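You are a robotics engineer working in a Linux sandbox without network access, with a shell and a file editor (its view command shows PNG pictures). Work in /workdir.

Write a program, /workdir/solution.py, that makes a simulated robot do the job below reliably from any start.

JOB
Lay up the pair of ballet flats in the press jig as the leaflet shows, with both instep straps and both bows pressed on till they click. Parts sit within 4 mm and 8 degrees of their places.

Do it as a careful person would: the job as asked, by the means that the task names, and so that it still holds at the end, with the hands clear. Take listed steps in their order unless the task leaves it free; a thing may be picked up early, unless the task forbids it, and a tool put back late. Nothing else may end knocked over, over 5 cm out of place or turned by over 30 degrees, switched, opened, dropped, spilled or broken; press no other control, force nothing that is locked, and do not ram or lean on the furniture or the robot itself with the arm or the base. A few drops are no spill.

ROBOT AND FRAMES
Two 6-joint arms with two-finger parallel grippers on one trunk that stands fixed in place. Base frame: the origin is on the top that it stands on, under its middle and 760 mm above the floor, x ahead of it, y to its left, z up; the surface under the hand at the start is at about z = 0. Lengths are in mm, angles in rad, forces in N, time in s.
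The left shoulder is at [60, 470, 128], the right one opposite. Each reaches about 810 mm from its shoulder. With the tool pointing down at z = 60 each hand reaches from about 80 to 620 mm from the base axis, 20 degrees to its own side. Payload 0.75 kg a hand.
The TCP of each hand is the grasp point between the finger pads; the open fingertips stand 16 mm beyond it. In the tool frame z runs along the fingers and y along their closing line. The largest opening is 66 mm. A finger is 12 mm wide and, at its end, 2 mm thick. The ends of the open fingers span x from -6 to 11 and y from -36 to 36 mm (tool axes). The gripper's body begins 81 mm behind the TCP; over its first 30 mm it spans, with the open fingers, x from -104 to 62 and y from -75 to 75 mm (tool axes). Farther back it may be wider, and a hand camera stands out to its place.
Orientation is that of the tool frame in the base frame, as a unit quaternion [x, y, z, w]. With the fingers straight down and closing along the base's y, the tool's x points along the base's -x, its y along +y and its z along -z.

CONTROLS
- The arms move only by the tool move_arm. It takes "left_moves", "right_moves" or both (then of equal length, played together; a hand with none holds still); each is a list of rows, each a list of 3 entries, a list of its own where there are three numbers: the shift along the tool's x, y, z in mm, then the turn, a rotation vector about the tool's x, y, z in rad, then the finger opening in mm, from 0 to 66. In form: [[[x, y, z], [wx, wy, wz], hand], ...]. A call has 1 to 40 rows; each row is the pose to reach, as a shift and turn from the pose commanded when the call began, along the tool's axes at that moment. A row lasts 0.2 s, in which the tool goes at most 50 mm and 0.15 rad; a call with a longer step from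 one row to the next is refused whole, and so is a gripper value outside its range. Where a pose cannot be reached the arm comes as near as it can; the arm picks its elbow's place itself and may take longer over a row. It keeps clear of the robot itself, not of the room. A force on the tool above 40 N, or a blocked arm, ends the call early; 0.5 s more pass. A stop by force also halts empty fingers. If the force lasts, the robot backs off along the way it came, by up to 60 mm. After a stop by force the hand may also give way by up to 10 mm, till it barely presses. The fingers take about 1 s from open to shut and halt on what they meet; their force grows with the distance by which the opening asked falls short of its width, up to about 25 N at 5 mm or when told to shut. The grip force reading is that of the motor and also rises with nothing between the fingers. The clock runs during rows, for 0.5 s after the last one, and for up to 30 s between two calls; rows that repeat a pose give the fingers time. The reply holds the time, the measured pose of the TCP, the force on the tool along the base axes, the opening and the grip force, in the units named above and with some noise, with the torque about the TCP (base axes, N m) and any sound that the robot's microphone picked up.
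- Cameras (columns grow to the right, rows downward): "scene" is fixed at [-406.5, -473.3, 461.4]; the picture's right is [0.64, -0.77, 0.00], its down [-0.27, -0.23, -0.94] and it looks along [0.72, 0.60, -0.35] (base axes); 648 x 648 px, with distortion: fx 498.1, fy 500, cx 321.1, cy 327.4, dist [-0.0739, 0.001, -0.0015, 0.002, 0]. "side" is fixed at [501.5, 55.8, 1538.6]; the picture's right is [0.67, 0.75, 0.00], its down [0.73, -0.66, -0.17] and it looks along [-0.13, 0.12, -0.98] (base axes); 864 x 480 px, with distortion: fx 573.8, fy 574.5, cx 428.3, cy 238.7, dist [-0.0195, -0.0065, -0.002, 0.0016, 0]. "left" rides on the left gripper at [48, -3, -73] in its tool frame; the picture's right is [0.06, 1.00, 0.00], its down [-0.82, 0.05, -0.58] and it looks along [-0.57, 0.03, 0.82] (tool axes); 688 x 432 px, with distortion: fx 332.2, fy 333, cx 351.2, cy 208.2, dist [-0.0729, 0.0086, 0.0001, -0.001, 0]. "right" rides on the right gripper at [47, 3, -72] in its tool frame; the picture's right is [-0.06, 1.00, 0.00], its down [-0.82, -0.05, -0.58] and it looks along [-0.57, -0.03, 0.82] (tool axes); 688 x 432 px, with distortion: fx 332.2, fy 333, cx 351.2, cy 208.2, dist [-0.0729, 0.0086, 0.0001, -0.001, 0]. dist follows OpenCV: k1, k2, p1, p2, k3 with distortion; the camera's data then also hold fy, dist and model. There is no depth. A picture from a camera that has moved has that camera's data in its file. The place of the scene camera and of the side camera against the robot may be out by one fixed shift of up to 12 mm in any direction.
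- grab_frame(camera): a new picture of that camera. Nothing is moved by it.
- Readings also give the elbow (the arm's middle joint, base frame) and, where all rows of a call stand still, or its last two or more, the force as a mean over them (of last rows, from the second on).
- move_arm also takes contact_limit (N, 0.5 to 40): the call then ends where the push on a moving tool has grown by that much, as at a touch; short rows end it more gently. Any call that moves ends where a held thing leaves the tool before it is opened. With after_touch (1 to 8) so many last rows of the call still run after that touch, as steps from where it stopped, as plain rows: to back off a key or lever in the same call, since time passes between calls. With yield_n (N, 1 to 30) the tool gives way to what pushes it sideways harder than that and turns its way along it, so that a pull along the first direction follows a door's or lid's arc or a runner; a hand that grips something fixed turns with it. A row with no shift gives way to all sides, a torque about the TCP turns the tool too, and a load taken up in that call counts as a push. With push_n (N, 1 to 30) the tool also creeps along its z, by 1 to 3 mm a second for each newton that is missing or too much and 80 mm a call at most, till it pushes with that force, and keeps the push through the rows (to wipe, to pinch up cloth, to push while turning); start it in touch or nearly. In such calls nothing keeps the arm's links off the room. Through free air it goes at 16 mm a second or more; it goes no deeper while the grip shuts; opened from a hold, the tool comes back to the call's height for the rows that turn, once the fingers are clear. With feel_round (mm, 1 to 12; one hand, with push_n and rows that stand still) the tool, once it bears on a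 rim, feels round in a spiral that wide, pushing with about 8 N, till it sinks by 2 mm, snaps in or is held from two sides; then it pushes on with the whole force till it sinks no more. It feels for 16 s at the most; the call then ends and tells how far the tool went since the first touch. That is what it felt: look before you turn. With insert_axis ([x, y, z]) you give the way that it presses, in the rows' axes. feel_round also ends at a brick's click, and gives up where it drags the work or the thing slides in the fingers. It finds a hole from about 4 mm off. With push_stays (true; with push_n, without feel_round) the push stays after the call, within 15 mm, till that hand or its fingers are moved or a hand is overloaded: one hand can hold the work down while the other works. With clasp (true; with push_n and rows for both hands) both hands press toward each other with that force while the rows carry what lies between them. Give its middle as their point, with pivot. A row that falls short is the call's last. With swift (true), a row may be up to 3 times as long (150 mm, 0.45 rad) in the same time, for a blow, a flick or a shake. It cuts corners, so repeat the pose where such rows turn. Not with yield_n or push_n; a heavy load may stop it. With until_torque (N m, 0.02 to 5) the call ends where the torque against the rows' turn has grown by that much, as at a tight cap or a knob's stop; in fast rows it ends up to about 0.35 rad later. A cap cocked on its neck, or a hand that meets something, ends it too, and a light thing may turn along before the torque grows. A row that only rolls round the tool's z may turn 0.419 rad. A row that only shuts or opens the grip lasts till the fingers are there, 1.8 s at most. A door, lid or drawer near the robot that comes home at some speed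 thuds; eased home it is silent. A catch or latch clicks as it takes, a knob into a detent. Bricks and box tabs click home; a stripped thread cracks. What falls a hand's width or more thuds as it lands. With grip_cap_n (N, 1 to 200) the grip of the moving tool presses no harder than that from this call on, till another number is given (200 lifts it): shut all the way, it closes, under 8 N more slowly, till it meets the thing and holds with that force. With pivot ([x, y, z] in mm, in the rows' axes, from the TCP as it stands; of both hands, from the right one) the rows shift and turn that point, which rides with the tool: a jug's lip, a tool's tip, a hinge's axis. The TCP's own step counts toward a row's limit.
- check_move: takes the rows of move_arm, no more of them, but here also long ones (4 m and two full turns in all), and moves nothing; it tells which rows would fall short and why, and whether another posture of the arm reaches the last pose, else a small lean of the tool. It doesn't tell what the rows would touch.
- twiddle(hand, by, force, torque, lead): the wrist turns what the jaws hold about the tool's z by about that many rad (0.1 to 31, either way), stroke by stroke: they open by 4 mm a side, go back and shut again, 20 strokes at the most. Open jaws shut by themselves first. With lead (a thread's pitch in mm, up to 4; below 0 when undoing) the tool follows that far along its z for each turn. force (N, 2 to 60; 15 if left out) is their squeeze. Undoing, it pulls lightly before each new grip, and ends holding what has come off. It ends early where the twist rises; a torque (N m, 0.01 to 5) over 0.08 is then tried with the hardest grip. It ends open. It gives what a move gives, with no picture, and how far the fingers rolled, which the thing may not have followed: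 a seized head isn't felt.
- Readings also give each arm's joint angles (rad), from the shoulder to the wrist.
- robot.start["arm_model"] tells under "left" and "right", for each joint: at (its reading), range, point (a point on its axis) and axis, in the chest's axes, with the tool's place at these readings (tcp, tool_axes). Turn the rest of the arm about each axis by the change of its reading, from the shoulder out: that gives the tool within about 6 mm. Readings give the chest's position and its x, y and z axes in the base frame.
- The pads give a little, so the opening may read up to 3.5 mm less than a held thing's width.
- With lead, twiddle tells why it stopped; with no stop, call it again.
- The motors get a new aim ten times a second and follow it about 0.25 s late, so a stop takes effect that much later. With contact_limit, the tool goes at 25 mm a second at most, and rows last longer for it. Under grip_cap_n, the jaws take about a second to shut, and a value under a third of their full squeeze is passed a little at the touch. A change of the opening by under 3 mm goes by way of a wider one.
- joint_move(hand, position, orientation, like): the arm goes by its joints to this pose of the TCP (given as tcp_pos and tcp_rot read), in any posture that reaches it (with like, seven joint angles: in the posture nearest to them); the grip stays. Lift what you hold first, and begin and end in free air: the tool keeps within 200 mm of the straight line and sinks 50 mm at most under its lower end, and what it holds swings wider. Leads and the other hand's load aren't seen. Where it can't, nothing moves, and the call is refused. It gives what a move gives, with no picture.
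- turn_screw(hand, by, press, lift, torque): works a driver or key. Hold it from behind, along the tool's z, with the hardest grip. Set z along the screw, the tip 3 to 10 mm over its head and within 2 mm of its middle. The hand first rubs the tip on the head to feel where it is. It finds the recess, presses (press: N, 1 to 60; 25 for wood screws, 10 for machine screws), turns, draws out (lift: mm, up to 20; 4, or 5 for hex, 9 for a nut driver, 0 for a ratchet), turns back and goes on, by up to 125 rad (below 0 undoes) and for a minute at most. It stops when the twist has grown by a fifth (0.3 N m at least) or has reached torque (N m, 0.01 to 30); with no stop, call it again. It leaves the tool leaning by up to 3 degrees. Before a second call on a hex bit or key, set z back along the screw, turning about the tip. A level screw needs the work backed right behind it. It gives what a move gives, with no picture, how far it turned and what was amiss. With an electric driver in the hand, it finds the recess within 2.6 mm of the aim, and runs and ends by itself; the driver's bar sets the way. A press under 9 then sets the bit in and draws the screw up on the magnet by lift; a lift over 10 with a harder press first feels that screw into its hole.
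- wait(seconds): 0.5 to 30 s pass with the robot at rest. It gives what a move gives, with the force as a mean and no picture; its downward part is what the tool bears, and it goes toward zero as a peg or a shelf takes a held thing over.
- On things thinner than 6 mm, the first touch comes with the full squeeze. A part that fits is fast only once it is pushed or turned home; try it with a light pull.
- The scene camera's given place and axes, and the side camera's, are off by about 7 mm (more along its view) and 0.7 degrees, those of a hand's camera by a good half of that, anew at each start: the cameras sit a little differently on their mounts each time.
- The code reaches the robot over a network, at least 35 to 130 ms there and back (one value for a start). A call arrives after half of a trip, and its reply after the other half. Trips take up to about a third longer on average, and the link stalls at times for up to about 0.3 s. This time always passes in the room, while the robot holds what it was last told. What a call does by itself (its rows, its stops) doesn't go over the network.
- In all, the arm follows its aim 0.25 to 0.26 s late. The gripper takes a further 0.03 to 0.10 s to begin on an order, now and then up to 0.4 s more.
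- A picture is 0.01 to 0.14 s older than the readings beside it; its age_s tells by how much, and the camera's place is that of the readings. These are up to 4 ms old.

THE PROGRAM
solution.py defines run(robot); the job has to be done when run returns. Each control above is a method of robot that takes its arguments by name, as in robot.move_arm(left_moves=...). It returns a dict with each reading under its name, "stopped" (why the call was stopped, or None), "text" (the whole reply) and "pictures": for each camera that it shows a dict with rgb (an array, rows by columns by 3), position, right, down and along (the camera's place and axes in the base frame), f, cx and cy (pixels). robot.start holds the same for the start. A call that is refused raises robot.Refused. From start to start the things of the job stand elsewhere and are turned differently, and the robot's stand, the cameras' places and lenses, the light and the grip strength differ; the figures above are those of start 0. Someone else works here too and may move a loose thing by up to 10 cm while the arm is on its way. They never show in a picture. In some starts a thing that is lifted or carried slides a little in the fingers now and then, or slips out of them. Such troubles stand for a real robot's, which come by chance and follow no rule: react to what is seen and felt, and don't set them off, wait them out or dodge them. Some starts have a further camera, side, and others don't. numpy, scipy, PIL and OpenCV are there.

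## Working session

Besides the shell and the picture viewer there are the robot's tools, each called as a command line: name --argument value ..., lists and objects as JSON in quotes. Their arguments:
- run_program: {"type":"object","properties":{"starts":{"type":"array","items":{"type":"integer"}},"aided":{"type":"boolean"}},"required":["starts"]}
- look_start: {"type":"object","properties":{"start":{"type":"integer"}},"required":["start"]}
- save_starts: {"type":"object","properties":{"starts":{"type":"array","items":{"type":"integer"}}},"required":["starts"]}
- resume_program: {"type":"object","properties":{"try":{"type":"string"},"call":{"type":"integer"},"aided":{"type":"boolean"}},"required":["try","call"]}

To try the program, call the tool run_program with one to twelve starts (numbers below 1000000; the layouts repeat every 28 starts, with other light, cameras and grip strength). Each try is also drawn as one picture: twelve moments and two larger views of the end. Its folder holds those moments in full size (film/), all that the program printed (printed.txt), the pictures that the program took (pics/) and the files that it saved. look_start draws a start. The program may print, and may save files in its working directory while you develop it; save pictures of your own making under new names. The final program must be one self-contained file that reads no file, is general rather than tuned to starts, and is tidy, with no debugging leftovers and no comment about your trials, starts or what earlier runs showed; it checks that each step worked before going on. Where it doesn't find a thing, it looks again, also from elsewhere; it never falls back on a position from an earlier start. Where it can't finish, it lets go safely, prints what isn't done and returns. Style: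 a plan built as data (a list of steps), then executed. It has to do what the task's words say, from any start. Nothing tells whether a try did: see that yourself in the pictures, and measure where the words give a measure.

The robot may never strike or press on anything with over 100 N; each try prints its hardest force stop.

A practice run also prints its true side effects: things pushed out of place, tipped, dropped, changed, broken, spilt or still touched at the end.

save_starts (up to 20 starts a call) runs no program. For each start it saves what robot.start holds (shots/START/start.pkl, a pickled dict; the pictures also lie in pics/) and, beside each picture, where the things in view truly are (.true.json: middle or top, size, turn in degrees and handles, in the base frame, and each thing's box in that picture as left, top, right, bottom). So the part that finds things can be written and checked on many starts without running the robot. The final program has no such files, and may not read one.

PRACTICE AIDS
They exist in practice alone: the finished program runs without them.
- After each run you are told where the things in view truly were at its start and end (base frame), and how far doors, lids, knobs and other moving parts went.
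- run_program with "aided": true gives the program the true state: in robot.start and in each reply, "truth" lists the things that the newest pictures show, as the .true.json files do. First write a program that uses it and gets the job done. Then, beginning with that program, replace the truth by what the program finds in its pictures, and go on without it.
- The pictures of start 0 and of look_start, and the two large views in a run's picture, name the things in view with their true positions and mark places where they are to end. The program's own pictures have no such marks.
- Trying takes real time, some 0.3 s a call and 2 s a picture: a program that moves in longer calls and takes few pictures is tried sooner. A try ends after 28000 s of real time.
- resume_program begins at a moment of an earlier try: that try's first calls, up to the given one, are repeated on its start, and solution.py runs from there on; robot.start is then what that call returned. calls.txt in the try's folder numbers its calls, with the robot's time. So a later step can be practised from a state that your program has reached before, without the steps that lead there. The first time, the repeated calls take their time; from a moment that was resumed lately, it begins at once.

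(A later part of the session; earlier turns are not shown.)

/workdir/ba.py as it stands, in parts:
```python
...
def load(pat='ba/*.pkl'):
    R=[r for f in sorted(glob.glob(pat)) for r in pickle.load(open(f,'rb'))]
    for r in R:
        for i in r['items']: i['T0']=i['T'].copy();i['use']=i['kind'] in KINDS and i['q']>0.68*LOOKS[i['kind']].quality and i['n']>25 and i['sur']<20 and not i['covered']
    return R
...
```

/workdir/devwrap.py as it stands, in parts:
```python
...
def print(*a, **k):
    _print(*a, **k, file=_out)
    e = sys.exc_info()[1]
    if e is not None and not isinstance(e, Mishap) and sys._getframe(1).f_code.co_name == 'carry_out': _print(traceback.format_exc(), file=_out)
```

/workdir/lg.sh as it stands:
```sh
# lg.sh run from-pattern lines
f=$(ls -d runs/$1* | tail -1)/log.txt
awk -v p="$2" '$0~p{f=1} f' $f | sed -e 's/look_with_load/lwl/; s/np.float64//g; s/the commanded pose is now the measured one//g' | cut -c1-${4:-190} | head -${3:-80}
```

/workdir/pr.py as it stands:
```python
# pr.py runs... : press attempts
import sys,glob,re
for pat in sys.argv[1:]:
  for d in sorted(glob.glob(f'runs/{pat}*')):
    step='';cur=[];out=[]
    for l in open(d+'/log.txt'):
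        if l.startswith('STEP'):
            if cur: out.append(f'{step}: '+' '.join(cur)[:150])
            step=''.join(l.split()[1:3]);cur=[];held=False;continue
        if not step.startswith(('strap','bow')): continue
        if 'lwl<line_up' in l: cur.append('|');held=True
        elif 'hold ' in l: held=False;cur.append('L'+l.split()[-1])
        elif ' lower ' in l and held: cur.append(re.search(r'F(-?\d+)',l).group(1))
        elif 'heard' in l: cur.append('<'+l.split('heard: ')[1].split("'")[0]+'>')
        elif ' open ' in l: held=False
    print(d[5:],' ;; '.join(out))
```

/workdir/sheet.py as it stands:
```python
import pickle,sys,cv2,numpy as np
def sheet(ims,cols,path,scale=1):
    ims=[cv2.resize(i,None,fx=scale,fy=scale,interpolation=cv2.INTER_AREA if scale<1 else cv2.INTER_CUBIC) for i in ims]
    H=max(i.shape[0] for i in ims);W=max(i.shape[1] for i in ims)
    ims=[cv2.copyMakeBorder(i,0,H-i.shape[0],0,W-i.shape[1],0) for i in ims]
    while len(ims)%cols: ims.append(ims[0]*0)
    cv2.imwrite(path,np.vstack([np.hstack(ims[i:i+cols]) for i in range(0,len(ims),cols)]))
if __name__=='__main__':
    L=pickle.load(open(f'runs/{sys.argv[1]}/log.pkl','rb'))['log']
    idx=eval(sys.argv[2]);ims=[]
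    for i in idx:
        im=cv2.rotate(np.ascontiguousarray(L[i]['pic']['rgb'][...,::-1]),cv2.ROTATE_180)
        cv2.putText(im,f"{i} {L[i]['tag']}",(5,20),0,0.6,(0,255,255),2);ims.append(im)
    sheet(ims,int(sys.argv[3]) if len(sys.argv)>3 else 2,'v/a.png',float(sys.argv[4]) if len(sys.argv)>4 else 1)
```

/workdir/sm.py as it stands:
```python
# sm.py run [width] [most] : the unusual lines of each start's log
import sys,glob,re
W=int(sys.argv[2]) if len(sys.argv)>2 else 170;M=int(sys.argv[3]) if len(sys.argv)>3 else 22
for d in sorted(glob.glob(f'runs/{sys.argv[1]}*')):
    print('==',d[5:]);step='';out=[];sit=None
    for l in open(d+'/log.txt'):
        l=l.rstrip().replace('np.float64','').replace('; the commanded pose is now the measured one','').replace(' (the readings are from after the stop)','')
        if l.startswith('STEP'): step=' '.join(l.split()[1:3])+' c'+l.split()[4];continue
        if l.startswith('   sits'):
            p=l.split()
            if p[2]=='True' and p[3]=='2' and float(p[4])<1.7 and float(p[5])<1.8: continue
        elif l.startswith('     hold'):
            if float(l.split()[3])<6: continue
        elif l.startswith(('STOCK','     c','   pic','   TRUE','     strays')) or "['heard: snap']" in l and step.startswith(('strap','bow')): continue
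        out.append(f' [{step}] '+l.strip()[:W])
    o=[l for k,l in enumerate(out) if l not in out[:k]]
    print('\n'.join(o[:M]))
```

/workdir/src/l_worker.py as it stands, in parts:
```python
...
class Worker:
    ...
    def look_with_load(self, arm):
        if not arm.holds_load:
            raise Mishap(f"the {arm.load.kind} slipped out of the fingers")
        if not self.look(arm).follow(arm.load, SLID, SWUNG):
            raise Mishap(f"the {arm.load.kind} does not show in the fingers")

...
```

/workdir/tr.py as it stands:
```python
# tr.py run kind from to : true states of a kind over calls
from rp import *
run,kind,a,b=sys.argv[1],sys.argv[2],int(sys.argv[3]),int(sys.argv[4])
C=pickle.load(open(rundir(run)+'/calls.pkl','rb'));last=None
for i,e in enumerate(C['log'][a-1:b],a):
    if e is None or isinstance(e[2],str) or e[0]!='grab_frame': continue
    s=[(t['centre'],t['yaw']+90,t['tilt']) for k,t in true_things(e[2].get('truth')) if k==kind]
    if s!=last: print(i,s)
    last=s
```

```bash
cd /workdir && sed -i "s/if 'lwl<line_up' in l:/if '<line_up' in l:/" pr.py && python3 pr.py 020 023 | cut -c1-260; cat runs/023_start69/log.txt | tail -5 | cut -c1-200; ls runs/023_start69 | grep -v jpg
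```

```text
020_start46 strap1: L0 | <snap> 5 ;; strap-1: L0 | <snap> 4 ;; bow1: L42 | 5 | 3 | 5 | 7 | 7 L36 L36 L36 L36 L36 L36 L36 L36 | 2 | 6 | 3 | 3 L3 | 5 <snap> 8
020_start47 strap1: L0 | <snap> 7 ;; strap-1: L0 | <snap> 14 ;; bow1: L0 | 4 <snap> 6
020_start48 strap1: L0 | <snap> 4 ;; strap-1: L8 | <snap> 7 ;; bow1: L0 | 4 <snap> 8
020_start49 strap1: L0 | <snap> 4 ;; strap-1: L8 | <snap> 4 ;; bow1: L42 L0 | <snap> 6
020_start50 strap1: L0 | <snap> 4 ;; strap-1: L0 | <snap> 3 ;; bow1: L0 | 4 <snap> 7
020_start51 strap1: L8 | <snap> 5 ;; strap-1: L0 | 4 <snap> 11 ;; bow1: L0 | 5 <snap> 7
020_start52 strap1: L0 | <snap> 6 ;; strap-1: L0 | <snap> 7 ;; bow1: L0 | 5 <snap> 7
020_start53 strap1: L0 | <snap> 6 ;; strap-1: L0 | <snap> 6 ;; bow1: L8 | 4 <snap> 9
023_start64 strap1: L0 | <snap> 4 ;; strap-1: L0 | 4 <snap> 10 ;; bow1: L0 | L0 | 4 <snap> 5 ;; bow-1: L26 | 3 7 11 10 12 14 16 <snap> | 3 6 10 12 14 14 18 | 5 8 12 12 13 16 | 3 6 7 8 11 14 15 | 4 7 8 6 10 15 16 | 3 4 5 7 10 12 15 | 4 7 12 13 14 16 | 4 
023_start65 strap1: L0 | 5 <snap> 14 ;; strap-1: L8 L50 | 5 L8 | <snap> 6 ;; bow1: L0 | 4 <snap> 6 ;; bow-1: L26 | <snap> 9
023_start66 strap1: L0 | <snap> 6 ;; strap-1: L0 | <snap> 6 ;; bow1: L0 | 4 <snap> 8 ;; bow-1: L0 | 1 4 <snap> 13
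023_start67 
023_start68 strap1: L0 | <snap> 4 ;; strap-1: L0 | 5 <snap> 9 ;; bow1: L16 | <snap> 4 ;; bow-1: L0 | 4 <snap> 8
023_start69 strap1: L0 | <snap> 6
023_start70 strap1: L0 | 5 <snap> 9 ;; strap-1: L8 | <snap> 6 ;; bow1: L16 L0 | 5 <snap> 9 ;; bow-1: L0 L0 | 4 <snap> 7
023_start71 
023_start72 
023_start73 strap1: L16 | L0 | <snap> 6 ;; strap-1: L8 | <snap> 4 ;; bow1: L0 | 6 <snap> 5 ;; bow-1: L0 | L0 <snap> | 10 13 14 15 | 7 12 15 16 | 7 10 13 16 | 4 5 8 11 14 16 | 3 9 14 15 | 7 11 13 14 13 14 16 | 8 12 14 16 | 7 11 13 15 16 | 4 7 14 16 | 1
     c2608 approach off [-0.3  0.1 -0.2] yaw -4.4 trim [ 1 -1  4 -3 -5  1] F3
   pic325 c2609 look_with_load<line_up upper:0.22/239/5/5 jig:0.87/78/1/1 upper:0.28/117/1/1 strap:0.43/35/6/6 strap*:0.74/122/0/0
     c2612 approach off [ 0.4 -0.2  0.2] yaw -2.0 trim [ 1  2 -1 -1  1 -1] F2
     c2613 l lower  tip [298.4  49.1  52.8] off [-0.1  0.1  4.1] dq [-1 -3 -8  3 14 -4] F13 w54.3
     c2614 l lower  tip [298.5  48.8  52.8] off [-0.  -0.1  6.2] dq [-1 -8 -8  3 13 -4] F15 w54.3
log.txt
pics
printed.txt
solution.py
```

```bash
cd /workdir && python3 sm.py 023_start69 170 50; for s in 65 66 68 70; do python3 sm.py 023_start$s 150 22; done
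```

```text
== 023_start69
 [sole -1 c192] DROP sole over [290.  40.  33.]
 [sole -1 c192] lay right sole: dropped on purpose
 [sole -1 c192] LOST sole [292.  40.  51.]
 [sole -1 c192] SEARCH sole 4 views cpu 3: sole-1 top0 [316.8  41.2  24.5] yaw -1 lean 0 q0.91 TRUE [320.0, 48.0, 25.0] 0.0 tilt 0
 [sole -1 c192] sits sole True 2 2.2 -0.2 TRUE [320.0, 48.0, 25.0] 0.0 tilt 0
 [shank 1 c254] sits shank True 3 0.3 1.7 TRUE [299.0, 152.0, 23.0] 0.0 tilt 0
 [shank -1 c304] sits shank True 4 2.0 0.5 TRUE [300.0, 47.0, 23.0] 0.0 tilt 0
 [insole 1 c449] DROP insole way [313. 338.  82.]
 [insole 1 c449] !! 471 move_arm ['heard: thud']
 [insole 1 c449] lay left insole: dropped on purpose
 [insole 1 c449] LOST insole [316. 339.  98.]
 [insole 1 c449] SEARCH insole 4 views cpu 2: insole+1 top0 [338.4 337.3   1.2] yaw 1 lean 0 q0.95 TRUE [342.0, 337.0, 2.0] 1.0 tilt 0
 [insole -1 c533] sits insole True 3 0.6 0.7 TRUE [321.0, 47.0, 27.0] 0.0 tilt 0
 [strap -1 c813] DROP strap over [298.  46.  67.]
 [strap -1 c813] lay right strap: dropped on purpose
 [strap -1 c813] LOST strap [301.  47.  93.]
 [strap -1 c813] SEARCH strap 4 views cpu 5: strap+1 top0 [299.2  47.2  62.2] yaw 179 lean 1 q0.84 TRUE [307.0, 153.0, 62.0] 180.0 tilt 0
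 [strap -1 c813] lay right strap: the strap does not click
 [strap -1 c813] !! 1032 joint_move ['stopped (left hand): the force on the tool passed its limit at 46 N']
 [strap -1 c813] !! 1040 joint_move ['stopped (left hand): the force on the tool passed its limit at 53 N']
 [strap -1 c813] LOST strap [215. 299.  34.]
 [strap -1 c813] SEARCH strap 4 views cpu 2: strap+1 top0 [211.3 298.3  33.9] yaw -180 lean 1 q0.77 TRUE [307.0, 153.0, 62.0] 180.0 tilt 0
 [strap -1 c813] !! 1249 joint_move ['stopped (left hand): the force on the tool passed its limit at 54 N']
 [strap -1 c813] !! 1257 joint_move ['stopped (left hand): the force on the tool passed its limit at 47 N']
 [strap -1 c813] SEARCH strap 4 views cpu 2: strap+1 top0 [212.6 298.3  34. ] yaw 0 lean 0 q0.75 TRUE [308.0, 151.0, 66.0] 184.0 tilt 7
 [strap -1 c813] !! 1435 joint_move ['stopped (left hand): the force on the tool passed its limit at 49 N']
 [strap -1 c813] !! 1443 joint_move ['stopped (left hand): the force on the tool passed its limit at 47 N']
 [strap -1 c813] LOST strap [214. 300.  37.]
 [strap -1 c813] SEARCH strap 4 views cpu 2: strap+1 top0 [210.5 299.2  34.2] yaw 0 lean 0 q0.77 TRUE [308.0, 151.0, 66.0] 184.0 tilt 7
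 [strap -1 c813] !! 1654 joint_move ['stopped (left hand): the force on the tool passed its limit at 47 N']
 [strap -1 c813] !! 1662 joint_move ['stopped (left hand): the force on the tool passed its limit at 47 N']
 [strap -1 c813] LOST strap [215. 298.  35.]
 [strap -1 c813] SEARCH strap 7 views cpu 4: strap+1 top0 [210.5 291.   34. ] yaw 1 lean 0 q0.78 TRUE [308.0, 151.0, 66.0] 184.0 tilt 7
 [strap -1 c813] !! 1869 joint_move ['stopped (left hand): the force on the tool passed its limit at 50 N']
 [strap -1 c813] !! 1877 joint_move ['stopped (left hand): the force on the tool passed its limit at 53 N']
 [strap -1 c813] LOST strap [215. 299.  35.]
 [strap -1 c813] SEARCH strap 4 views cpu 2: strap+1 top0 [212.  290.5  34.1] yaw -179 lean 0 q0.77 TRUE [308.0, 151.0, 66.0] 184.0 tilt 7
 [strap -1 c813] !! 2080 joint_move ['stopped (left hand): the force on the tool passed its limit at 47 N']
 [strap -1 c813] !! 2088 joint_move ['stopped (left hand): the force on the tool passed its limit at 48 N']
 [strap -1 c813] LOST strap [216. 298.  36.]
 [strap -1 c813] SEARCH strap 4 views cpu 2: strap+1 top0 [215.1 305.4  34.3] yaw 3 lean 0 q0.79 TRUE [308.0, 151.0, 66.0] 184.0 tilt 7
 [strap -1 c813] !! 2261 joint_move ['stopped (left hand): the force on the tool passed its limit at 48 N']
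 [strap -1 c813] !! 2269 joint_move ['stopped (left hand): the force on the tool passed its limit at 50 N']
 [strap -1 c813] LOST strap [214. 299.  36.]
 [strap -1 c813] SEARCH strap 4 views cpu 3: strap+1 top0 [210.6 289.4  34. ] yaw -2 lean 0 q0.77 TRUE [308.0, 151.0, 66.0] 184.0 tilt 7
 [strap -1 c813] !! 2465 joint_move ['stopped (left hand): the force on the tool passed its limit at 50 N']
 [strap -1 c813] !! 2473 joint_move ['stopped (left hand): the force on the tool passed its limit at 47 N']
 [strap -1 c813] SEARCH strap 4 views cpu 2: strap+1 top0 [211.9 298.5  34.3] yaw 0 lean 0 q0.77 TRUE [308.0, 151.0, 66.0] 184.0 tilt 7
== 023_start65
 [heel 1 c69] RELAY heel+1 top0 [530.8 353.1   3.7] yaw -174 lean 0 q0.99
 [sole 1 c184] hold left cost 6.8 [-25.    1.8   2.6   5.5   0.   50.4] lean 26
 [sole -1 c229] DROP sole over [297.  46.  32.]
 [sole -1 c229] lay right sole: dropped on purpose
 [sole -1 c229] LOST sole [300.  45.  50.]
 [sole -1 c229] SEARCH sole 4 views cpu 3: sole-1 top0 [323.7  46.3  25. ] yaw -1 lean 0 q0.88 TRUE [320.0, 47.0, 25.0] 0.0 tilt 0
 [sole -1 c229] sits sole False 5 2.9 0.2 TRUE [320.0, 47.0, 25.0] 0.0 tilt 0
 [shank 1 c356] DROP shank lift [377. 562.  54.]
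 [shank 1 c356] lay left shank: dropped on purpose
 [shank 1 c356] LOST shank [382. 562.  70.]
 [shank 1 c356] SEARCH shank 4 views cpu 1: shank+1 top0 [375.3 562.3  14.8] yaw -178 lean 0 q0.96 TRUE [371.0, 562.0, 17.0] 2.0 tilt 0
 [cushion -1 c486] DROP cushion lift [ 332. -351.   54.]
 [cushion -1 c486] lay right cushion: dropped on purpose
 [cushion -1 c486] LOST cushion [ 343. -352.   66.]
 [cushion -1 c486] SEARCH cushion 4 views cpu 1: cushion+1 top0 [ 340.3 -351.9   13.3] yaw -5 lean 0 q0.93 TRUE [341.0, -354.0, 17.0] -5.0 tilt 0
 [strap -1 c849] DROP strap lift [ 105. -193.   45.]
 [strap -1 c849] lay right strap: dropped on purpose
 [strap -1 c849] LOST strap [ 105. -192.   61.]
 [strap -1 c849] SEARCH strap 4 views cpu 2: strap+1 top1 [ 113.1 -214.4    5.9] yaw -71 lean 0 q0.85 TRUE [306.0, 153.0, 62.0] 1.0 tilt 0
 [strap -1 c849] RELAY strap+1 top1 [ 113.1 -214.4    5.9] yaw -71 lean 0 q0.85
 [strap -1 c849] hold right cost 9.5 [-8.8  0.   1.7  5.9  0.  54.8] lean 50
 [withdraw: 0 c1078] END call 1079 real 1242 cpu 81
== 023_start66
 [shank 1 c234] sits shank True 3 0.3 -0.4 TRUE [300.0, 102.0, 23.0] 0.0 tilt 0
 [shank -1 c270] sits shank True 3 0.4 -0.2 TRUE [300.0, -3.0, 23.0] 0.0 tilt 0
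 [insole 1 c386] DROP insole over [291. 103.  45.]
 [insole 1 c386] lay left insole: dropped on purpose
 [insole 1 c386] LOST insole [293. 103.  61.]
 [insole 1 c386] SEARCH insole 4 views cpu 3: insole+1 top0 [315.4  99.8  28.1] yaw -1 lean 0 q0.96 TRUE [319.0, 101.0, 27.0] -1.0 tilt 0
 [insole 1 c386] sits insole True 2 2.2 1.6 TRUE [319.0, 101.0, 27.0] -1.0 tilt 0
 [upper 1 c587] LOST upper [316. 218.  -0.]
 [upper 1 c587] lay left upper: the upper is not where it was
 [upper 1 c587] SEARCH upper 4 views cpu 4: upper+1 top0 [329.5 278.   22.6] yaw -4 lean 0 q0.78 TRUE [331.0, 281.0, 22.0] -4.0 tilt 0
 [check:upper 1 c852] sits upper True 3 2.3 1.4 TRUE [319.0, 101.0, 50.0] 0.0 tilt 0
 [check:strap 1 c862] sits strap True 2 0.6 2.1 TRUE [307.0, 103.0, 62.0] 180.0 tilt 0
 [withdraw: 0 c874] END call 875 real 1067 cpu 73
== 023_start68
 [heel 1 c69] sits heel True 3 1.0 1.5 TRUE [249.0, 52.0, 17.0] 0.0 tilt 0
 [sole -1 c223] DROP sole lift [  11. -274.   43.]
 [sole -1 c223] lay right sole: dropped on purpose
 [sole -1 c223] LOST sole [  11. -271.   59.]
 [sole -1 c223] SEARCH sole 4 views cpu 3: sole-1 top0 [   6.7 -291.9    6.8] yaw -95 lean 0 q0.90 TRUE [6.0, -292.0, 7.0] 265.0 tilt 0
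 [sole -1 c223] lay right sole: the sole does not show in the fingers
 [sole -1 c223] LOST sole [  70. -240.    0.]
 [sole -1 c223] SEARCH sole 4 views cpu 2: sole-1 top0 [  71.  -238.8    6.6] yaw -1 lean 0 q0.88 TRUE [70.0, -239.0, 7.0] 0.0 tilt 0
 [insole 1 c516] DROP insole way [317. 196.  92.]
 [insole 1 c516] lay left insole: dropped on purpose
 [insole 1 c516] LOST insole [321. 196. 108.]
 [insole 1 c516] SEARCH insole 4 views cpu 3: insole+1 top0 [339.6 202.8   1.3] yaw -3 lean 0 q0.95 TRUE [334.0, 203.0, 2.0] -4.0 tilt 0
 [insole -1 c620] DROP insole way [ 319. -274.   79.]
 [insole -1 c620] lay right insole: dropped on purpose
 [insole -1 c620] LOST insole [ 322. -274.   94.]
 [insole -1 c620] SEARCH insole 4 views cpu 2: insole-1 top0 [ 344.1 -277.2   20.5] yaw 8 lean 29 q0.92 TRUE [339.0, -278.0, 20.0] 5.0 tilt 29
 [withdraw: 0 c1018] END call 1019 real 1226 cpu 79
== 023_start70
 [heel 1 c69] RELAY heel+1 top0 [ 98.2 311.7   3.7] yaw 162 lean 0 q0.93
 [heel 1 c69] DROP heel over [251.  51.  31.]
 [heel 1 c69] lay left heel: dropped on purpose
 [heel 1 c69] LOST heel [252.  51.  47.]
 [heel 1 c69] SEARCH heel 4 views cpu 3: heel+1 top0 [247.3  50.6  16.9] yaw 3 lean 7 q0.87 TRUE [252.0, 51.0, 20.0] 3.0 tilt 6
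 [heel -1 c176] RELAY heel+1 top0 [94.1 14.1  3.8] yaw 90 lean 0 q0.92
 [sole -1 c301] DROP sole way [282. -90.  85.]
 [sole -1 c301] lay right sole: dropped on purpose
 [sole -1 c301] LOST sole [284. -91. 101.]
 [sole -1 c301] SEARCH sole 4 views cpu 2: sole-1 top0 [ 304.2 -105.8   24. ] yaw 0 lean 29 q0.82 TRUE [311.0, -102.0, 24.0] 3.0 tilt 30
 [sole -1 c301] RELAY sole-1 top0 [ 304.2 -105.8   24. ] yaw 0 lean 29 q0.82
 [sole -1 c301] lay right sole: the fingers closed to 16 mm on the sole
 [sole -1 c301] RELAY sole-1 top0 [ 304.1 -106.9   23.7] yaw 0 lean 29 q0.82
 [sole -1 c301] !! 371 move_arm ['stopped in row 1 (right hand): the force on the tool passed its limit at 41 N']
 [sole -1 c301] lay right sole: the sole does not show in the fingers
 [sole -1 c301] LOST sole [  70. -240.    0.]
 [sole -1 c301] SEARCH sole 5 views cpu 2: sole-1 top0 [ 312.5 -120.3   19.3] yaw -6 lean 24 q0.91 TRUE [318.0, -114.0, 19.0] -6.0 tilt 24
 [sole -1 c301] RELAY sole-1 top0 [ 312.5 -120.3   19.3] yaw -6 lean 24 q0.91
 [sole -1 c301] THEN check right heel; check left sole; lay right sole
 [check:heel -1 c442] sits heel True 2 0.9 3.5 TRUE [249.0, -52.0, 17.0] 0.0 tilt 0
 [insole 1 c661] DROP insole lift [279. 392.  53.]
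 [insole 1 c661] !! 677 move_arm ['heard: thud']
```

```bash
cd /workdir && cat raw.py ov.py; for s in 67 71 72; do grep -n -A7 "DROP \(sole\|upper\) way" runs/023_start$s/log.txt | grep pic | cut -c1-120; done
```

```text
# raw.py run "[(pic,(x0,y0,x1,y1)),...]" cols k
import sys,pickle,glob,cv2,numpy as np
from sheet import sheet
def pics(run):
    C=pickle.load(open(sorted(glob.glob('runs/'+run+'*'))[-1]+'/calls.pkl','rb'));out={};n=0
    for e in C['log']:
        if e and e[0]=='grab_frame' and not isinstance(e[2],str): n+=1;out[n]=list(e[2]['pictures'].values())[0]['rgb']
    return out
if __name__=='__main__':
    ims=[];cache={}
    for run,n,b in eval(sys.argv[1]):
        if run not in cache: cache[run]=pics(run)
        im=cv2.imdecode(cache[run][n],1)[::-1,::-1]
        if b: im=im[b[1]:b[3],b[0]:b[2]]
        k=float(sys.argv[3])/im.shape[1]
        im=cv2.resize(((im/255.)**.65*255).astype(np.uint8),None,fx=k,fy=k,interpolation=cv2.INTER_CUBIC);cv2.putText(im,f'{run[-2:]}:{n}',(5,20),0,.6,(0,255,255),2);ims.append(im)
    H=max(i.shape[0] for i in ims);ims=[np.pad(i,((0,H-i.shape[0]),(0,0),(0,0))) for i in ims]
    sheet(ims,int(sys.argv[2]),'v/a.png',1)
import sys,cv2,glob
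from sheet import sheet
run=glob.glob('runs/'+sys.argv[1]+'*')[-1];idx=eval(sys.argv[2]);cols=int(sys.argv[3]) if len(sys.argv)>3 else 2;sc=float(sys.argv[4]) if len(sys.argv)>4 else 1
crop=eval(sys.argv[5]) if len(sys.argv)>5 else None
ims=[cv2.imread(f'{run}/o{i:03d}.jpg') for i in idx];ims=[i for i in ims if i is not None]
if crop: ims=[i[crop[1]:crop[3],crop[0]:crop[2]] for i in ims]
sheet(ims,cols,'v/a.png',sc)
176-   pic77 c358 search<search jig:0.74/147/1/1 sole:0.77/124/1/1 upper:0.75/163/0/0 tray:0.94/79/0/0 insole:0.94/109/2
177-   pic78 c361 look_closely<looks_round jig:0.78/143/1/1 sole:0.82/117/1/1 upper:0.78/62/0/0 heel:0.77/51/2/2 insole:
407-   pic145 c776 search<search sole:0.79/87/2/2 insole:0.97/201/2/2 jig:0.76/86/1/1 tray:0.95/141/1/1 upper:0.72/66/3/
95-   pic46 c212 search<search upper:0.60/252/15/15 jig:0.71/113/11/11 sole:0.90/107/2/2 tray:0.82/48/1/1 insole:0.96/58
96-   pic47 c215 look_closely<looks_round jig:0.83/162/1/1 upper:0.46/269/13/13 sole:0.81/140/0/0 upper:0.81/81/2/2 heel
```

```bash
cd /workdir && python3 raw.py "[('023_start67',77,None),('023_start67',78,None),('023_start72',46,None),('023_start72',47,None),('023_start71',145,None),('023_start71',149,None)]" 2 640
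```

```text
(no output)
```

View /workdir/v/a.png

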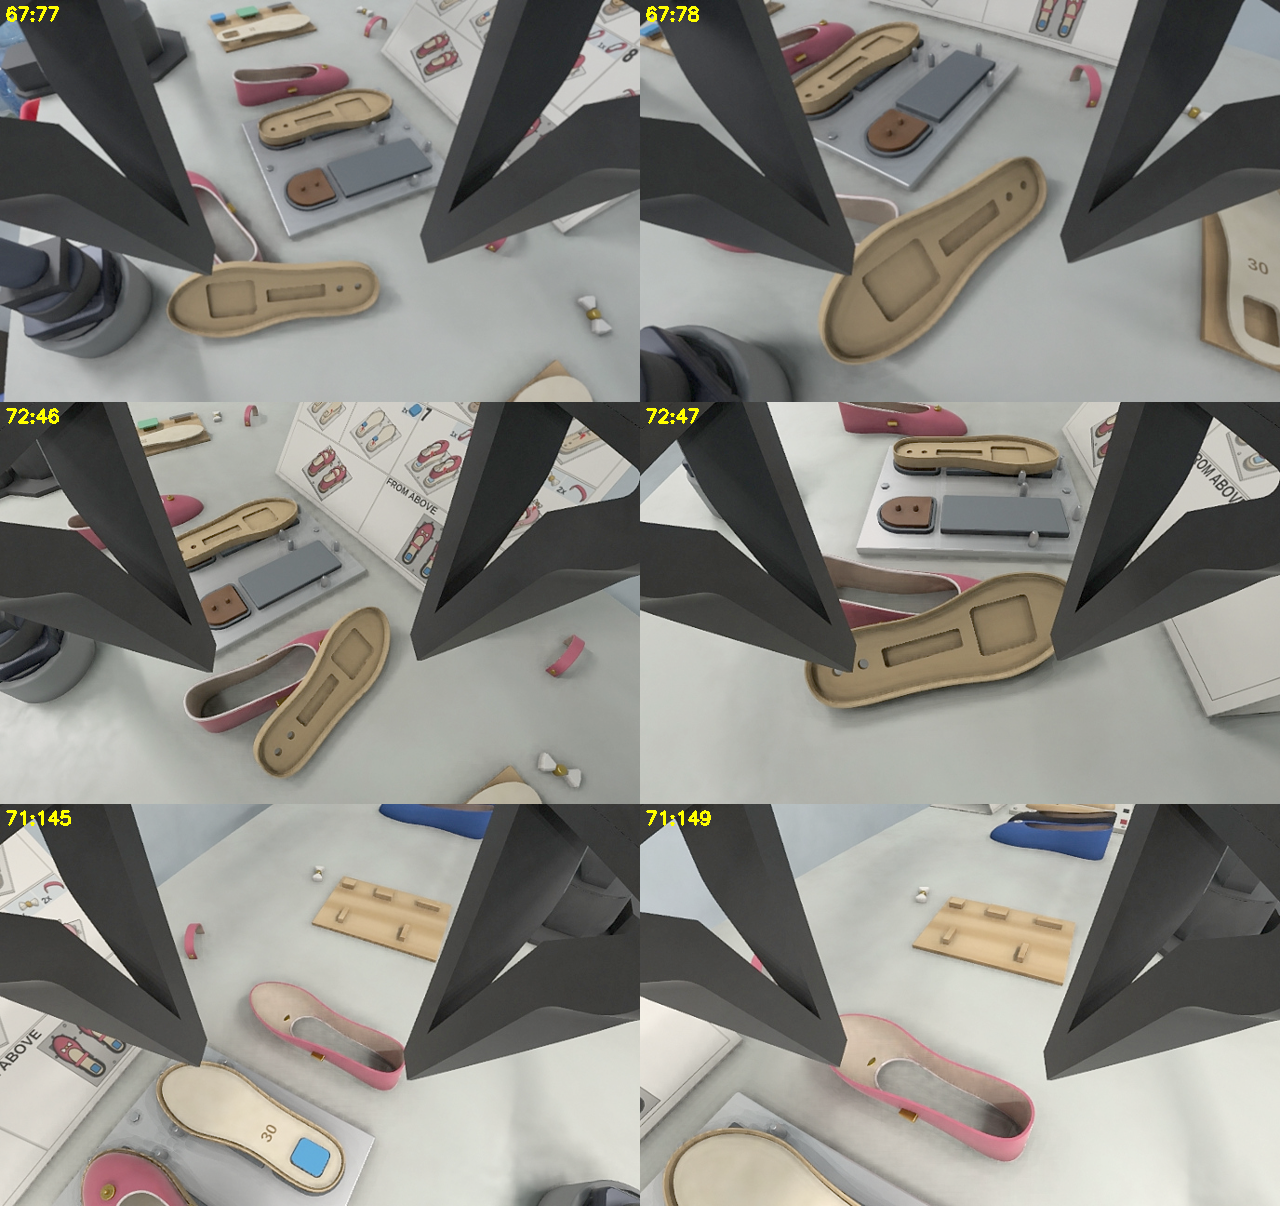

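```bash
cd /workdir && for d in runs/0*; do [ -f $d/log.txt ] || continue; n=$(grep -c "^     hold" $d/log.txt); L=$(grep -c "^STEP" $d/log.txt); echo -n "${d#runs/}($L) "; grep -h "slipped\|does not show in\|left the\|leaves" $d/log.txt | cut -c1-70 | sed 's/ out of the fingers//; s/the fingers//; s/^.*: the //' | tr '\n' ';'; echo; done | awk 'NF>1' | cut -c1-200; for d in runs/0*; do [ -f $d/log.txt ] && grep -c "^STEP" $d/log.txt; done | paste -sd+ | bc; cat src/c_mesh.py | sed -n 1,96p
```

```text
010_start28(1) heel does not show in ;
010_start34(2) heel does not show in ;held thing left the too;held thing left th;
011_start34(2) held thing left the tool;;held thing left the;
011_start37(1) held thing left the tool;held thing left the;
012_start32(0) held thing left the tool;held thing left the tool;;
012_start35(0) held thing left the tool;held thing left the tool;;held thing left the too;held thing left the tool;held thing left the too;held thing left the tool;
013_start29(18) strap does not show in ;strap does not show in ;
013_start30(13) upper does not show in ;
013_start32(18) strap does not show in ;strap does not show in ;
014_start38(18) held t;held thing left th;
014_start40(4) sole does not show in ;sole does not show in ;sole does not show in ;sole does not show in ;
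014_start45(18) held thing left the to;held thing left t;held thing left the to;held thing left th;
020_start47(18) held thing left the t;held thing left th;
020_start51(18) held th;held thing left ;
023_start68(28) sole does not show in ;
023_start70(31) sole does not show in ;


# ---------------------------------------------------------------- meshes

class Mesh:
    """Triangles of one material (and another on their backs), with the edges between them."""

    def __init__(self, points, faces, material, back=None, marks=True):
        self.points, self.faces = np.asarray(points, float), np.asarray(faces)
        self.material, self.back, self.marks = material, back or material, marks
        shared = {}
        for index, (a, b, c) in enumerate(self.faces):
            for i, j, third in ((a, b, c), (b, c, a), (c, a, b)):
                shared.setdefault((min(i, j), max(i, j)), []).append((index, third))
        self.edges = np.array(list(shared))
        self.edge_faces = np.array([[s[0][0], s[-1][0]] for s in shared.values()])
        self.edge_third = np.array([s[0][1] for s in shared.values()])


def ring(outline, z):
    return np.c_[outline, np.broadcast_to(z, len(outline))]


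def loft(rings, material, caps=(True, True), closed=True, **options):
    """The surface through a row of rings that run anticlockwise, from the bottom up."""
    n, points, faces = len(rings[0]), list(np.vstack(rings)), []
    for k in range(len(rings) - 1):
        for i in range(n if closed else n - 1):
            a, b = k * n + i, k * n + (i + 1) % n
            faces += [(a, b, b + n), (a, b + n, a + n)]
    for wanted, k, order in zip(caps, (0, len(rings) - 1), (-1, 1)):
        if wanted:
            points.append(rings[k].mean(0))
            faces += [(k * n + i, k * n + (i + 1) % n, len(points) - 1)[::order] for i in range(n)]
    return Mesh(points, faces, material, **options)


def grown(outline, by):
    along = unit(unit(np.roll(outline, -1, 0) - outline) + unit(outline - np.roll(outline, 1, 0)))
    return outline + by * np.c_[along[:, 1], -along[:, 0]]


def outset(outline, steps):
    """Rings that follow an outline, each by so much farther out and at its height."""
    return [ring(grown(outline, by), z) for by, z in steps]


def slab(outline, bottom, top, material, bevel=0.0, **options):
    return loft(outset(outline, [(0, bottom), (0, top - bevel)] + [(-bevel, top)] * bool(bevel)), material, **options)


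def patch(outline, z, material):
    """A flat patch that stands for the shaded mouth of a pocket or hole."""
    return loft([ring(outline, z + 0.05)], material, caps=(False, True))


def pierced(outline, z, holes, material):
    """A flat face with holes in it."""
    holes = [np.linspace(hole, np.roll(hole, -1, 0), 3, endpoint=False, axis=1).reshape(-1, 2) for hole in holes]
    points = np.vstack([outline] + holes)
    faces = Delaunay(points).simplices
    within = [[cv2.pointPolygonTest(np.float32(shape), centre, False) > 0 for centre in points[faces].mean(1).tolist()]
              for shape in [outline] + holes]
    return Mesh(ring(points, z), faces[np.sum(within, 0) == 1], material, marks=False)


def rounded(length, width, radius, x=0.0, y=0.0, steps=3):
    corners = []
    for k, (sx, sy) in enumerate(((1, 1), (-1, 1), (-1, -1), (1, -1))):
        a = (k + np.linspace(0, 1, steps)) * np.pi / 2
        corners.append(np.c_[x + sx * (length / 2 - radius) + radius * np.cos(a),
                             y + sy * (width / 2 - radius) + radius * np.sin(a)])
    return np.vstack(corners)


def circle(radius, x=0.0, y=0.0, steps=12):
    a = np.arange(steps) * 2 * np.pi / steps
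    return np.c_[x + radius * np.cos(a), y + radius * np.sin(a)]


def d_shape(length, width, radius, x=0.0, y=0.0):
    """A heel's outline: square in front, half round behind."""
    a = np.linspace(np.pi / 2, 3 * np.pi / 2, 17)
    back = np.c_[x - length / 2 + width / 2 * (1 + np.cos(a)), y + width / 2 * np.sin(a)]
    box = rounded(length, width, radius, x, y, 4)
    return np.vstack([box[:4], back, box[-4:]])


def smooth(knots, between=3):
    knots = np.asarray(knots, float)
    curve = CubicSpline(np.arange(len(knots) + 1), np.vstack([knots, knots[:1]]), bc_type="periodic")
    return curve(np.arange(len(knots) * between) / between)


def mirrored(mesh):
    return Mesh(mesh.points * [1, -1, 1], mesh.faces[:, ::-1], mesh.material, mesh.back, mesh.marks)bash: bc: command not found
```

```bash
cd /workdir && cut -c1-170 src/c_parts.py | sed -n 20,140p
```

```text
LEAFLET_SHOES = [(-128, 48), (-108, 78), (-118, 68), (-94, 37), (-74, 68), (-84, 57), (85, 73), (116, 73), (44, 160), (69, 152)]
INSOLE_ON_TRAY = np.array([-5.0, -37.0])
NEST = np.array([-3.4, 52.0])
PLATE_TOP, RIM_TOP, PAD_TOP, TRAY_TOP, PEDESTAL_TOP = 9.9, 14.7, 17.2, 5.1, 15.0
POCKET_FLOOR, SOLE_FLOOR, SOLE_TOP, INSOLE_TOP, LEDGE_TOP, STUD_TOP = 3.0, 6.4, 13.3, 2.4, 18.7, 31.5
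HEEL_X, SHANK_X, CUSHION_X, GEL_X = -73.4, -18.9, 41.2, -67.5
LEDGES, STUD = (-11.9, 1.6), (51.1, -2.3)


def jig_meshes():
    meshes = [slab(rounded(226.5, 198.0, 1, -1.9, steps=2), 0, PLATE_TOP, "plate", 0.4)]
    for y in (NEST[1], -NEST[1]):
        inner = d_shape(51.6, 47.8, 4.1, HEEL_X, y)
        rim = outset(inner, ((4.3, PLATE_TOP), (4.2, RIM_TOP), (1.3, RIM_TOP), (0, PLATE_TOP)))
        meshes += [slab(rounded(123.6, 55.1, 1.5, 25.4, y, 2), PLATE_TOP, PAD_TOP, "rubber", 0.4),
                   loft(rim, "rubber", caps=(False, False))]
    return meshes


def tray_meshes():
    pedestals = ((19, 16, -75.5, 43), (28, 22, -13.5, 43), (36, 8, 59, 43), (8, 32, -55, -37), (8, 32, 42, -37))
    return [slab(rounded(189.6, 134.6, 0.5, steps=2), 0, TRAY_TOP, "wood")] + [
        slab(rounded(length, width, 0.2, x, y, 2), TRAY_TOP, PEDESTAL_TOP - 0.2, "wood", marks=False)
        for length, width, x, y in pedestals]


def sole_meshes():
    last, inside = smooth(LAST), 0.3
    wall = outset(last, ((3.3, 0), (3.3, 2), (3.6, SOLE_TOP - 1), (2.9, SOLE_TOP), (2.4, SOLE_TOP), (inside, SOLE_FLOOR)))
    pockets = [circle(3.7, -78.9, steps=8), circle(3.7, -60.9, steps=8), rounded(55.9, 13.5, 1.4, SHANK_X, -0.2, 2),
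               rounded(44.1, 36.0, 3.7, CUSHION_X, -0.4)]
    return [loft(wall, "sole", caps=(True, False)), pierced(grown(last, inside), SOLE_FLOOR, pockets, "sole")] + [
        loft(outset(outline, ((-0.2, POCKET_FLOOR), (0, SOLE_FLOOR))), "pocket", caps=(True, False)) for outline in pockets]


def insole_meshes():
    return [slab(smooth(LAST), 0, INSOLE_TOP, "insole"), patch(rounded(30.8, 24.8, 4.4, GEL_X), INSOLE_TOP, "window")]


def upper_meshes():
    last, bulge, top = smooth(LAST), smooth(UPPER_BULGE), smooth(TOPLINE)
    foot, hem = outset(last, ((-0.2, 0), (-2.0, 0)))
    skin = [(1 - s) ** 2 * foot + 2 * s * (1 - s) * bulge + s * s * top for s in np.linspace(0, 1, 6)]
    tube = [(0.9 * np.cos(a), top[:, 2] + 1.5 * np.sin(a)) for a in np.linspace(-0.5, 1.5, 7) * np.pi]
    pin = outset(circle(2.0, *STUD), ((0, STUD_TOP), (0, STUD_TOP + 2.1), (-1, STUD_TOP + 3.2)))
    return [loft(skin, "pink", caps=(False, False), back="lining"), loft([hem, foot], "lining", caps=(False, False)),
            loft(outset(top[:, :2], tube), "piping", caps=(False, False)), loft(pin, "gold"),
            slab(circle(5.4, *STUD, 16), 28.9, STUD_TOP, "gold", 0.4)] + [
        slab(rounded(13.5, 7, 0.5, LEDGES[0], LEDGES[1] + y * 24.9, 2), 15.6, LEDGE_TOP, "gold", 0.2) for y in (1, -1)]


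def strap_meshes():
    half = np.array([(27.2, 0), (27.3, 5.0), (27.4, 10.4), (26.8, 14.6), (24.9, 18.9), (21.8, 22.5), (17.3, 25.6), (12.1, 27.9),
                     (6.1, 29.2)])
    outer = np.vstack([half, [(0, 29.7)], half[::-1] * [-1, 1]])
    inner = outer + 2.5 * unit(np.gradient(outer, axis=0))[:, ::-1] * [-1, 1]
    x = 5.9
    cuts = np.array([[[x, *i], [x, *o], [-x, *o], [-x, *i]] for o, i in zip(outer, inner)])
    return [loft(cuts, "pink", closed=False), loft(cuts[:, [3, 0]], "insole", (False, False), closed=False, marks=False)]


def bow_meshes():
    half = np.array([(3.0, 5.1), (8.8, 15.1), (7.8, 17.8)])
    plan = np.vstack([half, [(0, 18.8)], half[::-1] * [-1, 1]])
    wing = loft(outset(plan, ((-1.1, 0), (0, 1.3), (0, 7.0), (-1.9, 9.2))), "ribbon")
    knot = outset(circle(5.3, steps=16), ((-0.5, 0), (0, 1), (0, 7.6), (-1.0, 8.9), (-1.9, 9.8)))
    return [wing, mirrored(wing), loft(knot, "gold")]


def on_leaflet(points):
    """Points of the sheet, given to the right of its middle and up from its foot, in the easel's frame."""
    right, up = np.asarray(points, float).T
    return np.c_[up * np.sin(LEAFLET_LEAN), -right, up * np.cos(LEAFLET_LEAN)]


def leaflet_meshes():
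    def sheet(corners, material, forward):
        return Mesh(on_leaflet(corners) - [forward, 0, 0], [(0, 1, 2), (0, 2, 3)], material)

    return [sheet([(-210, 6), (210, 6), (210, 303), (-210, 303)], "paper", 0),
            sheet([(70.5, 18), (130.5, 18), (130.5, 86), (70.5, 86)], "print", 0.1),
            sheet([(-150, 41), (-87, 19), (-52, 73), (-115, 93)], "print", 0.1)]


BUILDERS = {
    "jig": jig_meshes,
    "leaflet": leaflet_meshes,
    "tray": tray_meshes,
    "heel": lambda: [slab(d_shape(49.9, 46.0, 3.3), 0, 7.4, "heel", 0.3)],
    "sole": sole_meshes,
    "shank": lambda: [slab(rounded(54.0, 11.4, 0.5, steps=2), 0, 1.2, "steel")],
    "cushion": lambda: [slab(rounded(41.5, 33.7, 3.6, steps=4), 0, 3.8, "cushion", 0.6)],
    "insole": insole_meshes,
    "gel": lambda: [slab(rounded(29.0, 23.1, 5.0, steps=4), 0, 5.6, "gel", 0.8)],
    "upper": upper_meshes,
    "strap": strap_meshes,
    "bow": bow_meshes,
}
HANDED = ("sole", "insole", "upper")
SAME_TURNED_ROUND = ("shank", "cushion", "gel", "strap", "bow")
# The parts that may topple when they fall, with the numbers of quarter turns about their y that can be told by eye.
TOPPLES = {"strap": (1, 2), "bow": (1,)}


def resting(points, angle):
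    """The pose that turns these points about y, and then sets them on the ground over the origin."""
    turned = points @ rot_y(angle).T
    return pose((-(turned[:, 0].min() + turned[:, 0].max()) / 2, 0, -turned[:, 2].min()), rot_y(angle))


@functools.lru_cache(None)
def meshes_of(kind, side=1, topple=0):
    if topple:
        T = resting(points_of(kind), topple * np.pi / 2)
        return [Mesh(carry(T, mesh.points), mesh.faces, mesh.material, mesh.back, mesh.marks) for mesh in meshes_of(kind)]
    return BUILDERS[kind]() if side > 0 else [mirrored(mesh) for mesh in meshes_of(kind)]


@functools.lru_cache(None)
def points_of(kind, side=1, topple=0):
    return np.vstack([mesh.points for mesh in meshes_of(kind, side, topple)])
```

```bash
cd /workdir && ./lg.sh 023_start70 "DROP sole way" 48 200 | grep -v "approach off"; python3 tr.py 023_start70 sole 330 400 | cut -c1-150 | head -20
```

```text
   DROP sole way [282. -90.  85.]
lay right sole: dropped on purpose
   LOST sole [284. -91. 101.]
     c325 r rise   tip [281.7 -92.2 120.3] off [-0.5 -1.2 -0.4] dq [0 0 1 0 5 0] F-5 w0.1
     c326 open 66 -> 66.1 moved [-0.2  0.4  1.9] F-4
     strays 1 sole-1 top0 [ 305.1 -104.1   22.3] yaw 1 lean 4 q0.86;
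   pic66 c329 search<search jig:0.51/166/0/0 upper:0.71/159/0/0 sole:0.79/114/1/1 heel:0.51/74/5/5 tray:0.89/58/1/1
   pic67 c332 look_closely<looks_round jig:0.57/181/2/2 upper:0.81/332/0/0 sole:0.81/124/1/1 upper:0.75/167/1/1 heel:0.62/80/5/5
   pic68 c335 look_closely<looks_round jig:0.50/211/0/0 upper:0.71/242/1/1 sole:0.82/58/0/0 heel:0.73/111/3/3
     strays 3 sole-1 top0 [ 302.1 -106.8   23.6] yaw 0 lean 24 q0.82; sole-1 top0 [305.5 -99.5  22.7] yaw 1 lean 11 q0.67; sole-1 top0 [ 305.8 -103.1   23.5] yaw 1 lean 8 q0.66;
   pic69 c338 look_closely<looks_round jig:0.55/226/4/4 upper:0.70/195/2/2 sole:0.81/52/1/1 heel:0.48/56/6/6 upper:0.80/42/0/0
   SEARCH sole 4 views cpu 2: sole-1 top0 [ 304.2 -105.8   24. ] yaw 0 lean 29 q0.82 TRUE [311.0, -102.0, 24.0] 3.0 tilt 30
   RELAY sole-1 top0 [ 304.2 -105.8   24. ] yaw 0 lean 29 q0.82
     hold right cost 3.8 [-25.    1.8   2.6   5.5   0.   50.4] lean 31
   pic70 c341 pick<pick jig:0.84/132/1/1 sole:0.90/109/0/0 upper:0.70/175/2/2 upper:0.65/134/2/2 tray:0.95/77/0/0 sole:0.91/137/1/1
   pic71 c345 pick<pick jig:0.86/108/1/1 upper:0.64/192/3/3 sole:0.91/78/2/2 heel:0.96/71/5/5 upper:0.51/83/1/1 sole:0.96/210/1/1
     c346 open 62 -> 61.9 moved [-0.6  0.6 -0.2] F3
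     c350 r lower  tip [ 281.4 -104.1   29.7] off [ 1.9  2.9 10.2] dq [ -2 -17  -9   5  11  16] F18 w61.5
     c351 open 0 -> 16.1 moved [-1.7  0.2 -5.1] F10
     c352 open 62 -> 61.7 moved [-0.8  2.7  1.6] F8
lay right sole: the fingers closed to 16 mm on the sole
     c354 r rise   tip [ 278.7 -101.9   62.5] off [-0.1 -0.5  1.3] dq [ 0 -2 -4 -8  8  7] F-5 w62.6
     c355 open 66 -> 65.6 moved [0.7 0.5 1.4] F-3
   RELAY sole-1 top0 [ 304.1 -106.9   23.7] yaw 0 lean 29 q0.82
     hold right cost 4.1 [-25.    1.8   2.6   5.5   0.   50.4] lean 31
   pic72 c358 pick<pick jig:0.84/140/1/1 sole:0.88/108/0/0 upper:0.70/172/1/1 upper:0.20/134/7/7 tray:0.96/76/1/1 sole:0.71/101/13/109
   pic73 c362 pick<pick upper:0.10/272/4/4 jig:0.87/138/1/1 sole:0.88/102/1/1 heel:0.95/62/0/0 sole:0.57/182/3/3
     c363 open 62 -> 61.9 moved [-0.7 -0.3 -2.5] F7
     c370 r lower  tip [ 286.5 -122.5   29.2] off [ 2.6  4.5 18.8] dq [ -3 -37 -10  11  19  33] F36 w61.5
   !! 371 move_arm ['stopped in row 1 (right hand): the force on the tool passed its limit at 41 N (the readings are from after the stop); ']
     c371 open 0 -> 48.1 moved [ 0.3 -5.7 -4.6] F1
     c373 r rise   tip [ 285.5 -128.9   65.3] off [-1.  -0.3  0.8] dq [ 2 -4  1 -4  2  5] F-5 w48.8
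lay right sole: the sole does not show in the fingers
   pic74 c375 lwl<pick upper:0.06/214/5/5 jig:0.89/56/1/1 sole:0.84/100/1/1 heel:0.61/39/2/2 sole*:0.37/181/8/776
     c378 r rise   tip [ 284.8 -129.   107.1] off [-0.6 -0.5  0.4] dq [ 0 -1  0 -2  4  2] F-5 w48.8
     c381 r lower  tip [  44.5 -243.5   77.4] off [-0.5 -1.5 -0.8] dq [ 2  7 -3 -3 10  2] F4 w48.8
     c382 r lower  tip [  44.2 -243.1   17.7] off [-0.7 -1.1 -1.3] dq [ 0  9 -3  0  8 -6] F4 w48.8
     c383 r lower  tip [  44.3 -243.3    2.6] off [-0.6 -1.3 -1.4] dq [ 1  9 -2 -1  7 -5] F4 w48.8
     c384 open 60 -> 58.3 moved [-0.1 -2.2 -0.3] F14
     c386 r rise   tip [  44.3 -245.6   37.2] off [ 0.2  0.  -0.1] dq [-2  1  0  2  1 -5] F-6 w59.8
     c387 open 66 -> 65.8 moved [-0.4  0.4  1.1] F-5
   LOST sole [  70. -240.    0.]
   pic75 c390 search<search jig:0.77/50/1/1 upper:0.80/148/1/1 upper:0.11/89/0/0 sole:0.84/56/1/1 insole:0.95/52/2/2
332 [([319.0, 52.0, 25.0], 0.0, 0), ([311.0, -102.0, 24.0], 3.0, 30)]
358 [([319.0, 52.0, 25.0], 0.0, 0), ([314.0, -124.0, 13.0], -6.0, 9)]
375 [([319.0, 52.0, 25.0], 0.0, 0), ([318.0, -114.0, 19.0], -6.0, 24)]
```

```bash
cd /workdir && cat > t21.py <<'E'
# t21.py run from to : estimated places of things over the pictures
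import sys,pickle,glob,numpy as np
R=pickle.load(open(sorted(glob.glob('runs/'+sys.argv[1]+'*'))[-1]+'/records.pkl','rb'))
for r in R:
    if int(sys.argv[2])<=r['n']<=int(sys.argv[3]) and r['n']%int(sys.argv[4])==0:
        print(r['n'],r['tag'][:10],*[f"{i['kind'][:3]}({(r['camera']@i['T'])[0,3]:.0f},{(r['camera']@i['T'])[1,3]:.0f}){i['q']:.2f}/{i['sur']:.0f}" for i in r['items'] if i['n'] and not i['held']])
E
python3 t21.py 023_start72 40 112 2 | cut -c1-175
```

```text
40 look_with_ sol(263,49)0.92/0 jig(265,-3)0.90/0
42 look_close upp(213,-171)0.84/1 sol(262,49)0.93/1 upp(160,172)0.63/5 sol(223,-277)0.68/0 jig(265,-3)0.78/9 hee(191,-54)0.84/4
44 pick<pick sol(223,-277)0.94/1 tra(239,-425)0.99/0
46 search<sea ins(254,398)0.96/1 upp(212,-171)0.60/15 sol(262,49)0.90/2 jig(265,-3)0.71/11 tra(265,434)0.82/1
48 look_close upp(212,-171)0.68/30 ins(236,-388)0.98/1 jig(264,-3)0.87/1 tra(238,-425)0.98/0 hee(190,-54)0.94/1
50 pick<pick upp(211,-170)0.79/32 ins(236,-387)0.90/1 tra(238,-424)1.00/0
52 look_close upp(210,-170)0.46/8 sol(261,49)0.78/0 upp(158,172)0.81/1 jig(263,-3)0.83/1 hee(189,-54)0.83/2
54 look_close upp(210,-170)0.42/6 ins(235,-387)0.95/2 jig(263,-3)0.89/3 hee(189,-54)0.84/0
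56 search<sea upp(209,-171)0.62/14 sol(259,48)0.86/3 jig(262,-4)0.69/5 tra(262,434)0.74/0 str(482,-332)0.94/2
58 look_close upp(207,-171)0.70/25 ins(232,-389)0.96/17 jig(260,-4)0.86/5 tra(234,-426)0.98/2 hee(186,-55)0.81/4
60 pick<pick upp(205,-172)0.82/16 ins(230,-390)0.88/14 tra(232,-427)0.99/4 sol(237,-211)0.55/2
62 search<sea upp(203,-173)0.64/7 sol(255,46)0.89/2 jig(258,-6)0.69/3 tra(259,431)0.77/0 str(477,-335)0.95/2
64 look_close upp(202,-173)0.49/3 sol(254,45)0.74/0 upp(152,169)0.82/1 jig(256,-7)0.82/1 hee(182,-58)0.82/1
66 search<sea upp(201,-174)0.50/8 jig(256,-7)0.84/2 hee(181,-58)0.76/2 str(475,-337)0.91/1
68 search<sea upp(199,-175)0.70/11 sol(252,44)0.87/1 upp(150,167)0.76/1 jig(254,-8)0.83/1 hee(180,-59)0.82/1
70 search<sea ins(245,392)0.85/1 upp(197,-175)0.83/30 upp(149,167)0.77/1 jig(253,-9)0.92/2 hee(178,-60)0.83/1
72 search<sea ins(245,392)0.96/2 sol(250,43)0.93/0 jig(253,-9)0.85/6 str(450,375)0.92/0 bow(392,432)0.80/0
74 look_close upp(197,-176)0.79/14 sol(250,42)0.94/1 upp(148,166)0.65/2 jig(252,-10)0.72/3 hee(178,-60)0.81/6
76 search<sea sol(250,42)0.85/0 str(470,-339)0.86/1 sol(250,42)0.88/0
78 search<sea str(471,-340)0.84/1
80 search<sea
82 look_close
84 look_close
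86 search<sea
88 look_close
90 search<sea bow(359,-405)0.92/1 gel(294,-481)0.93/1
92 search<sea upp(196,-176)0.63/3 ins(221,-394)0.99/1 jig(252,-10)0.72/0 tra(223,-432)0.87/0 bow(359,-406)0.78/0
94 search<sea upp(195,-177)0.70/14 upp(147,165)0.78/1
96 search<sea upp(194,-177)0.78/18 sol(248,41)0.96/0 jig(250,-11)0.86/1 tra(220,-433)0.87/3 sol(248,41)0.96/0
98 look_close sol(248,41)0.95/0 upp(146,165)0.92/0 jig(250,-11)0.87/1 hee(176,-62)0.87/0 sol(248,41)0.95/0
100 search<sea sol(248,41)0.88/1 jig(250,-11)0.92/3 hee(175,-62)0.52/0 sol(248,41)0.89/0 sol(247,41)0.89/0
102 look_close upp(194,-177)0.79/10 sol(247,41)0.94/1 jig(250,-11)0.73/3 sol(247,41)0.94/0 sol(247,41)0.94/0
104 search<sea sol(247,41)0.91/1 sol(247,41)0.92/1 sol(247,41)0.92/1 sol(247,41)0.92/1
106 search<sea
108 search<sea
110 search<sea
112 search<sea bow(390,429)0.76/3 sha(323,458)0.95/2
```

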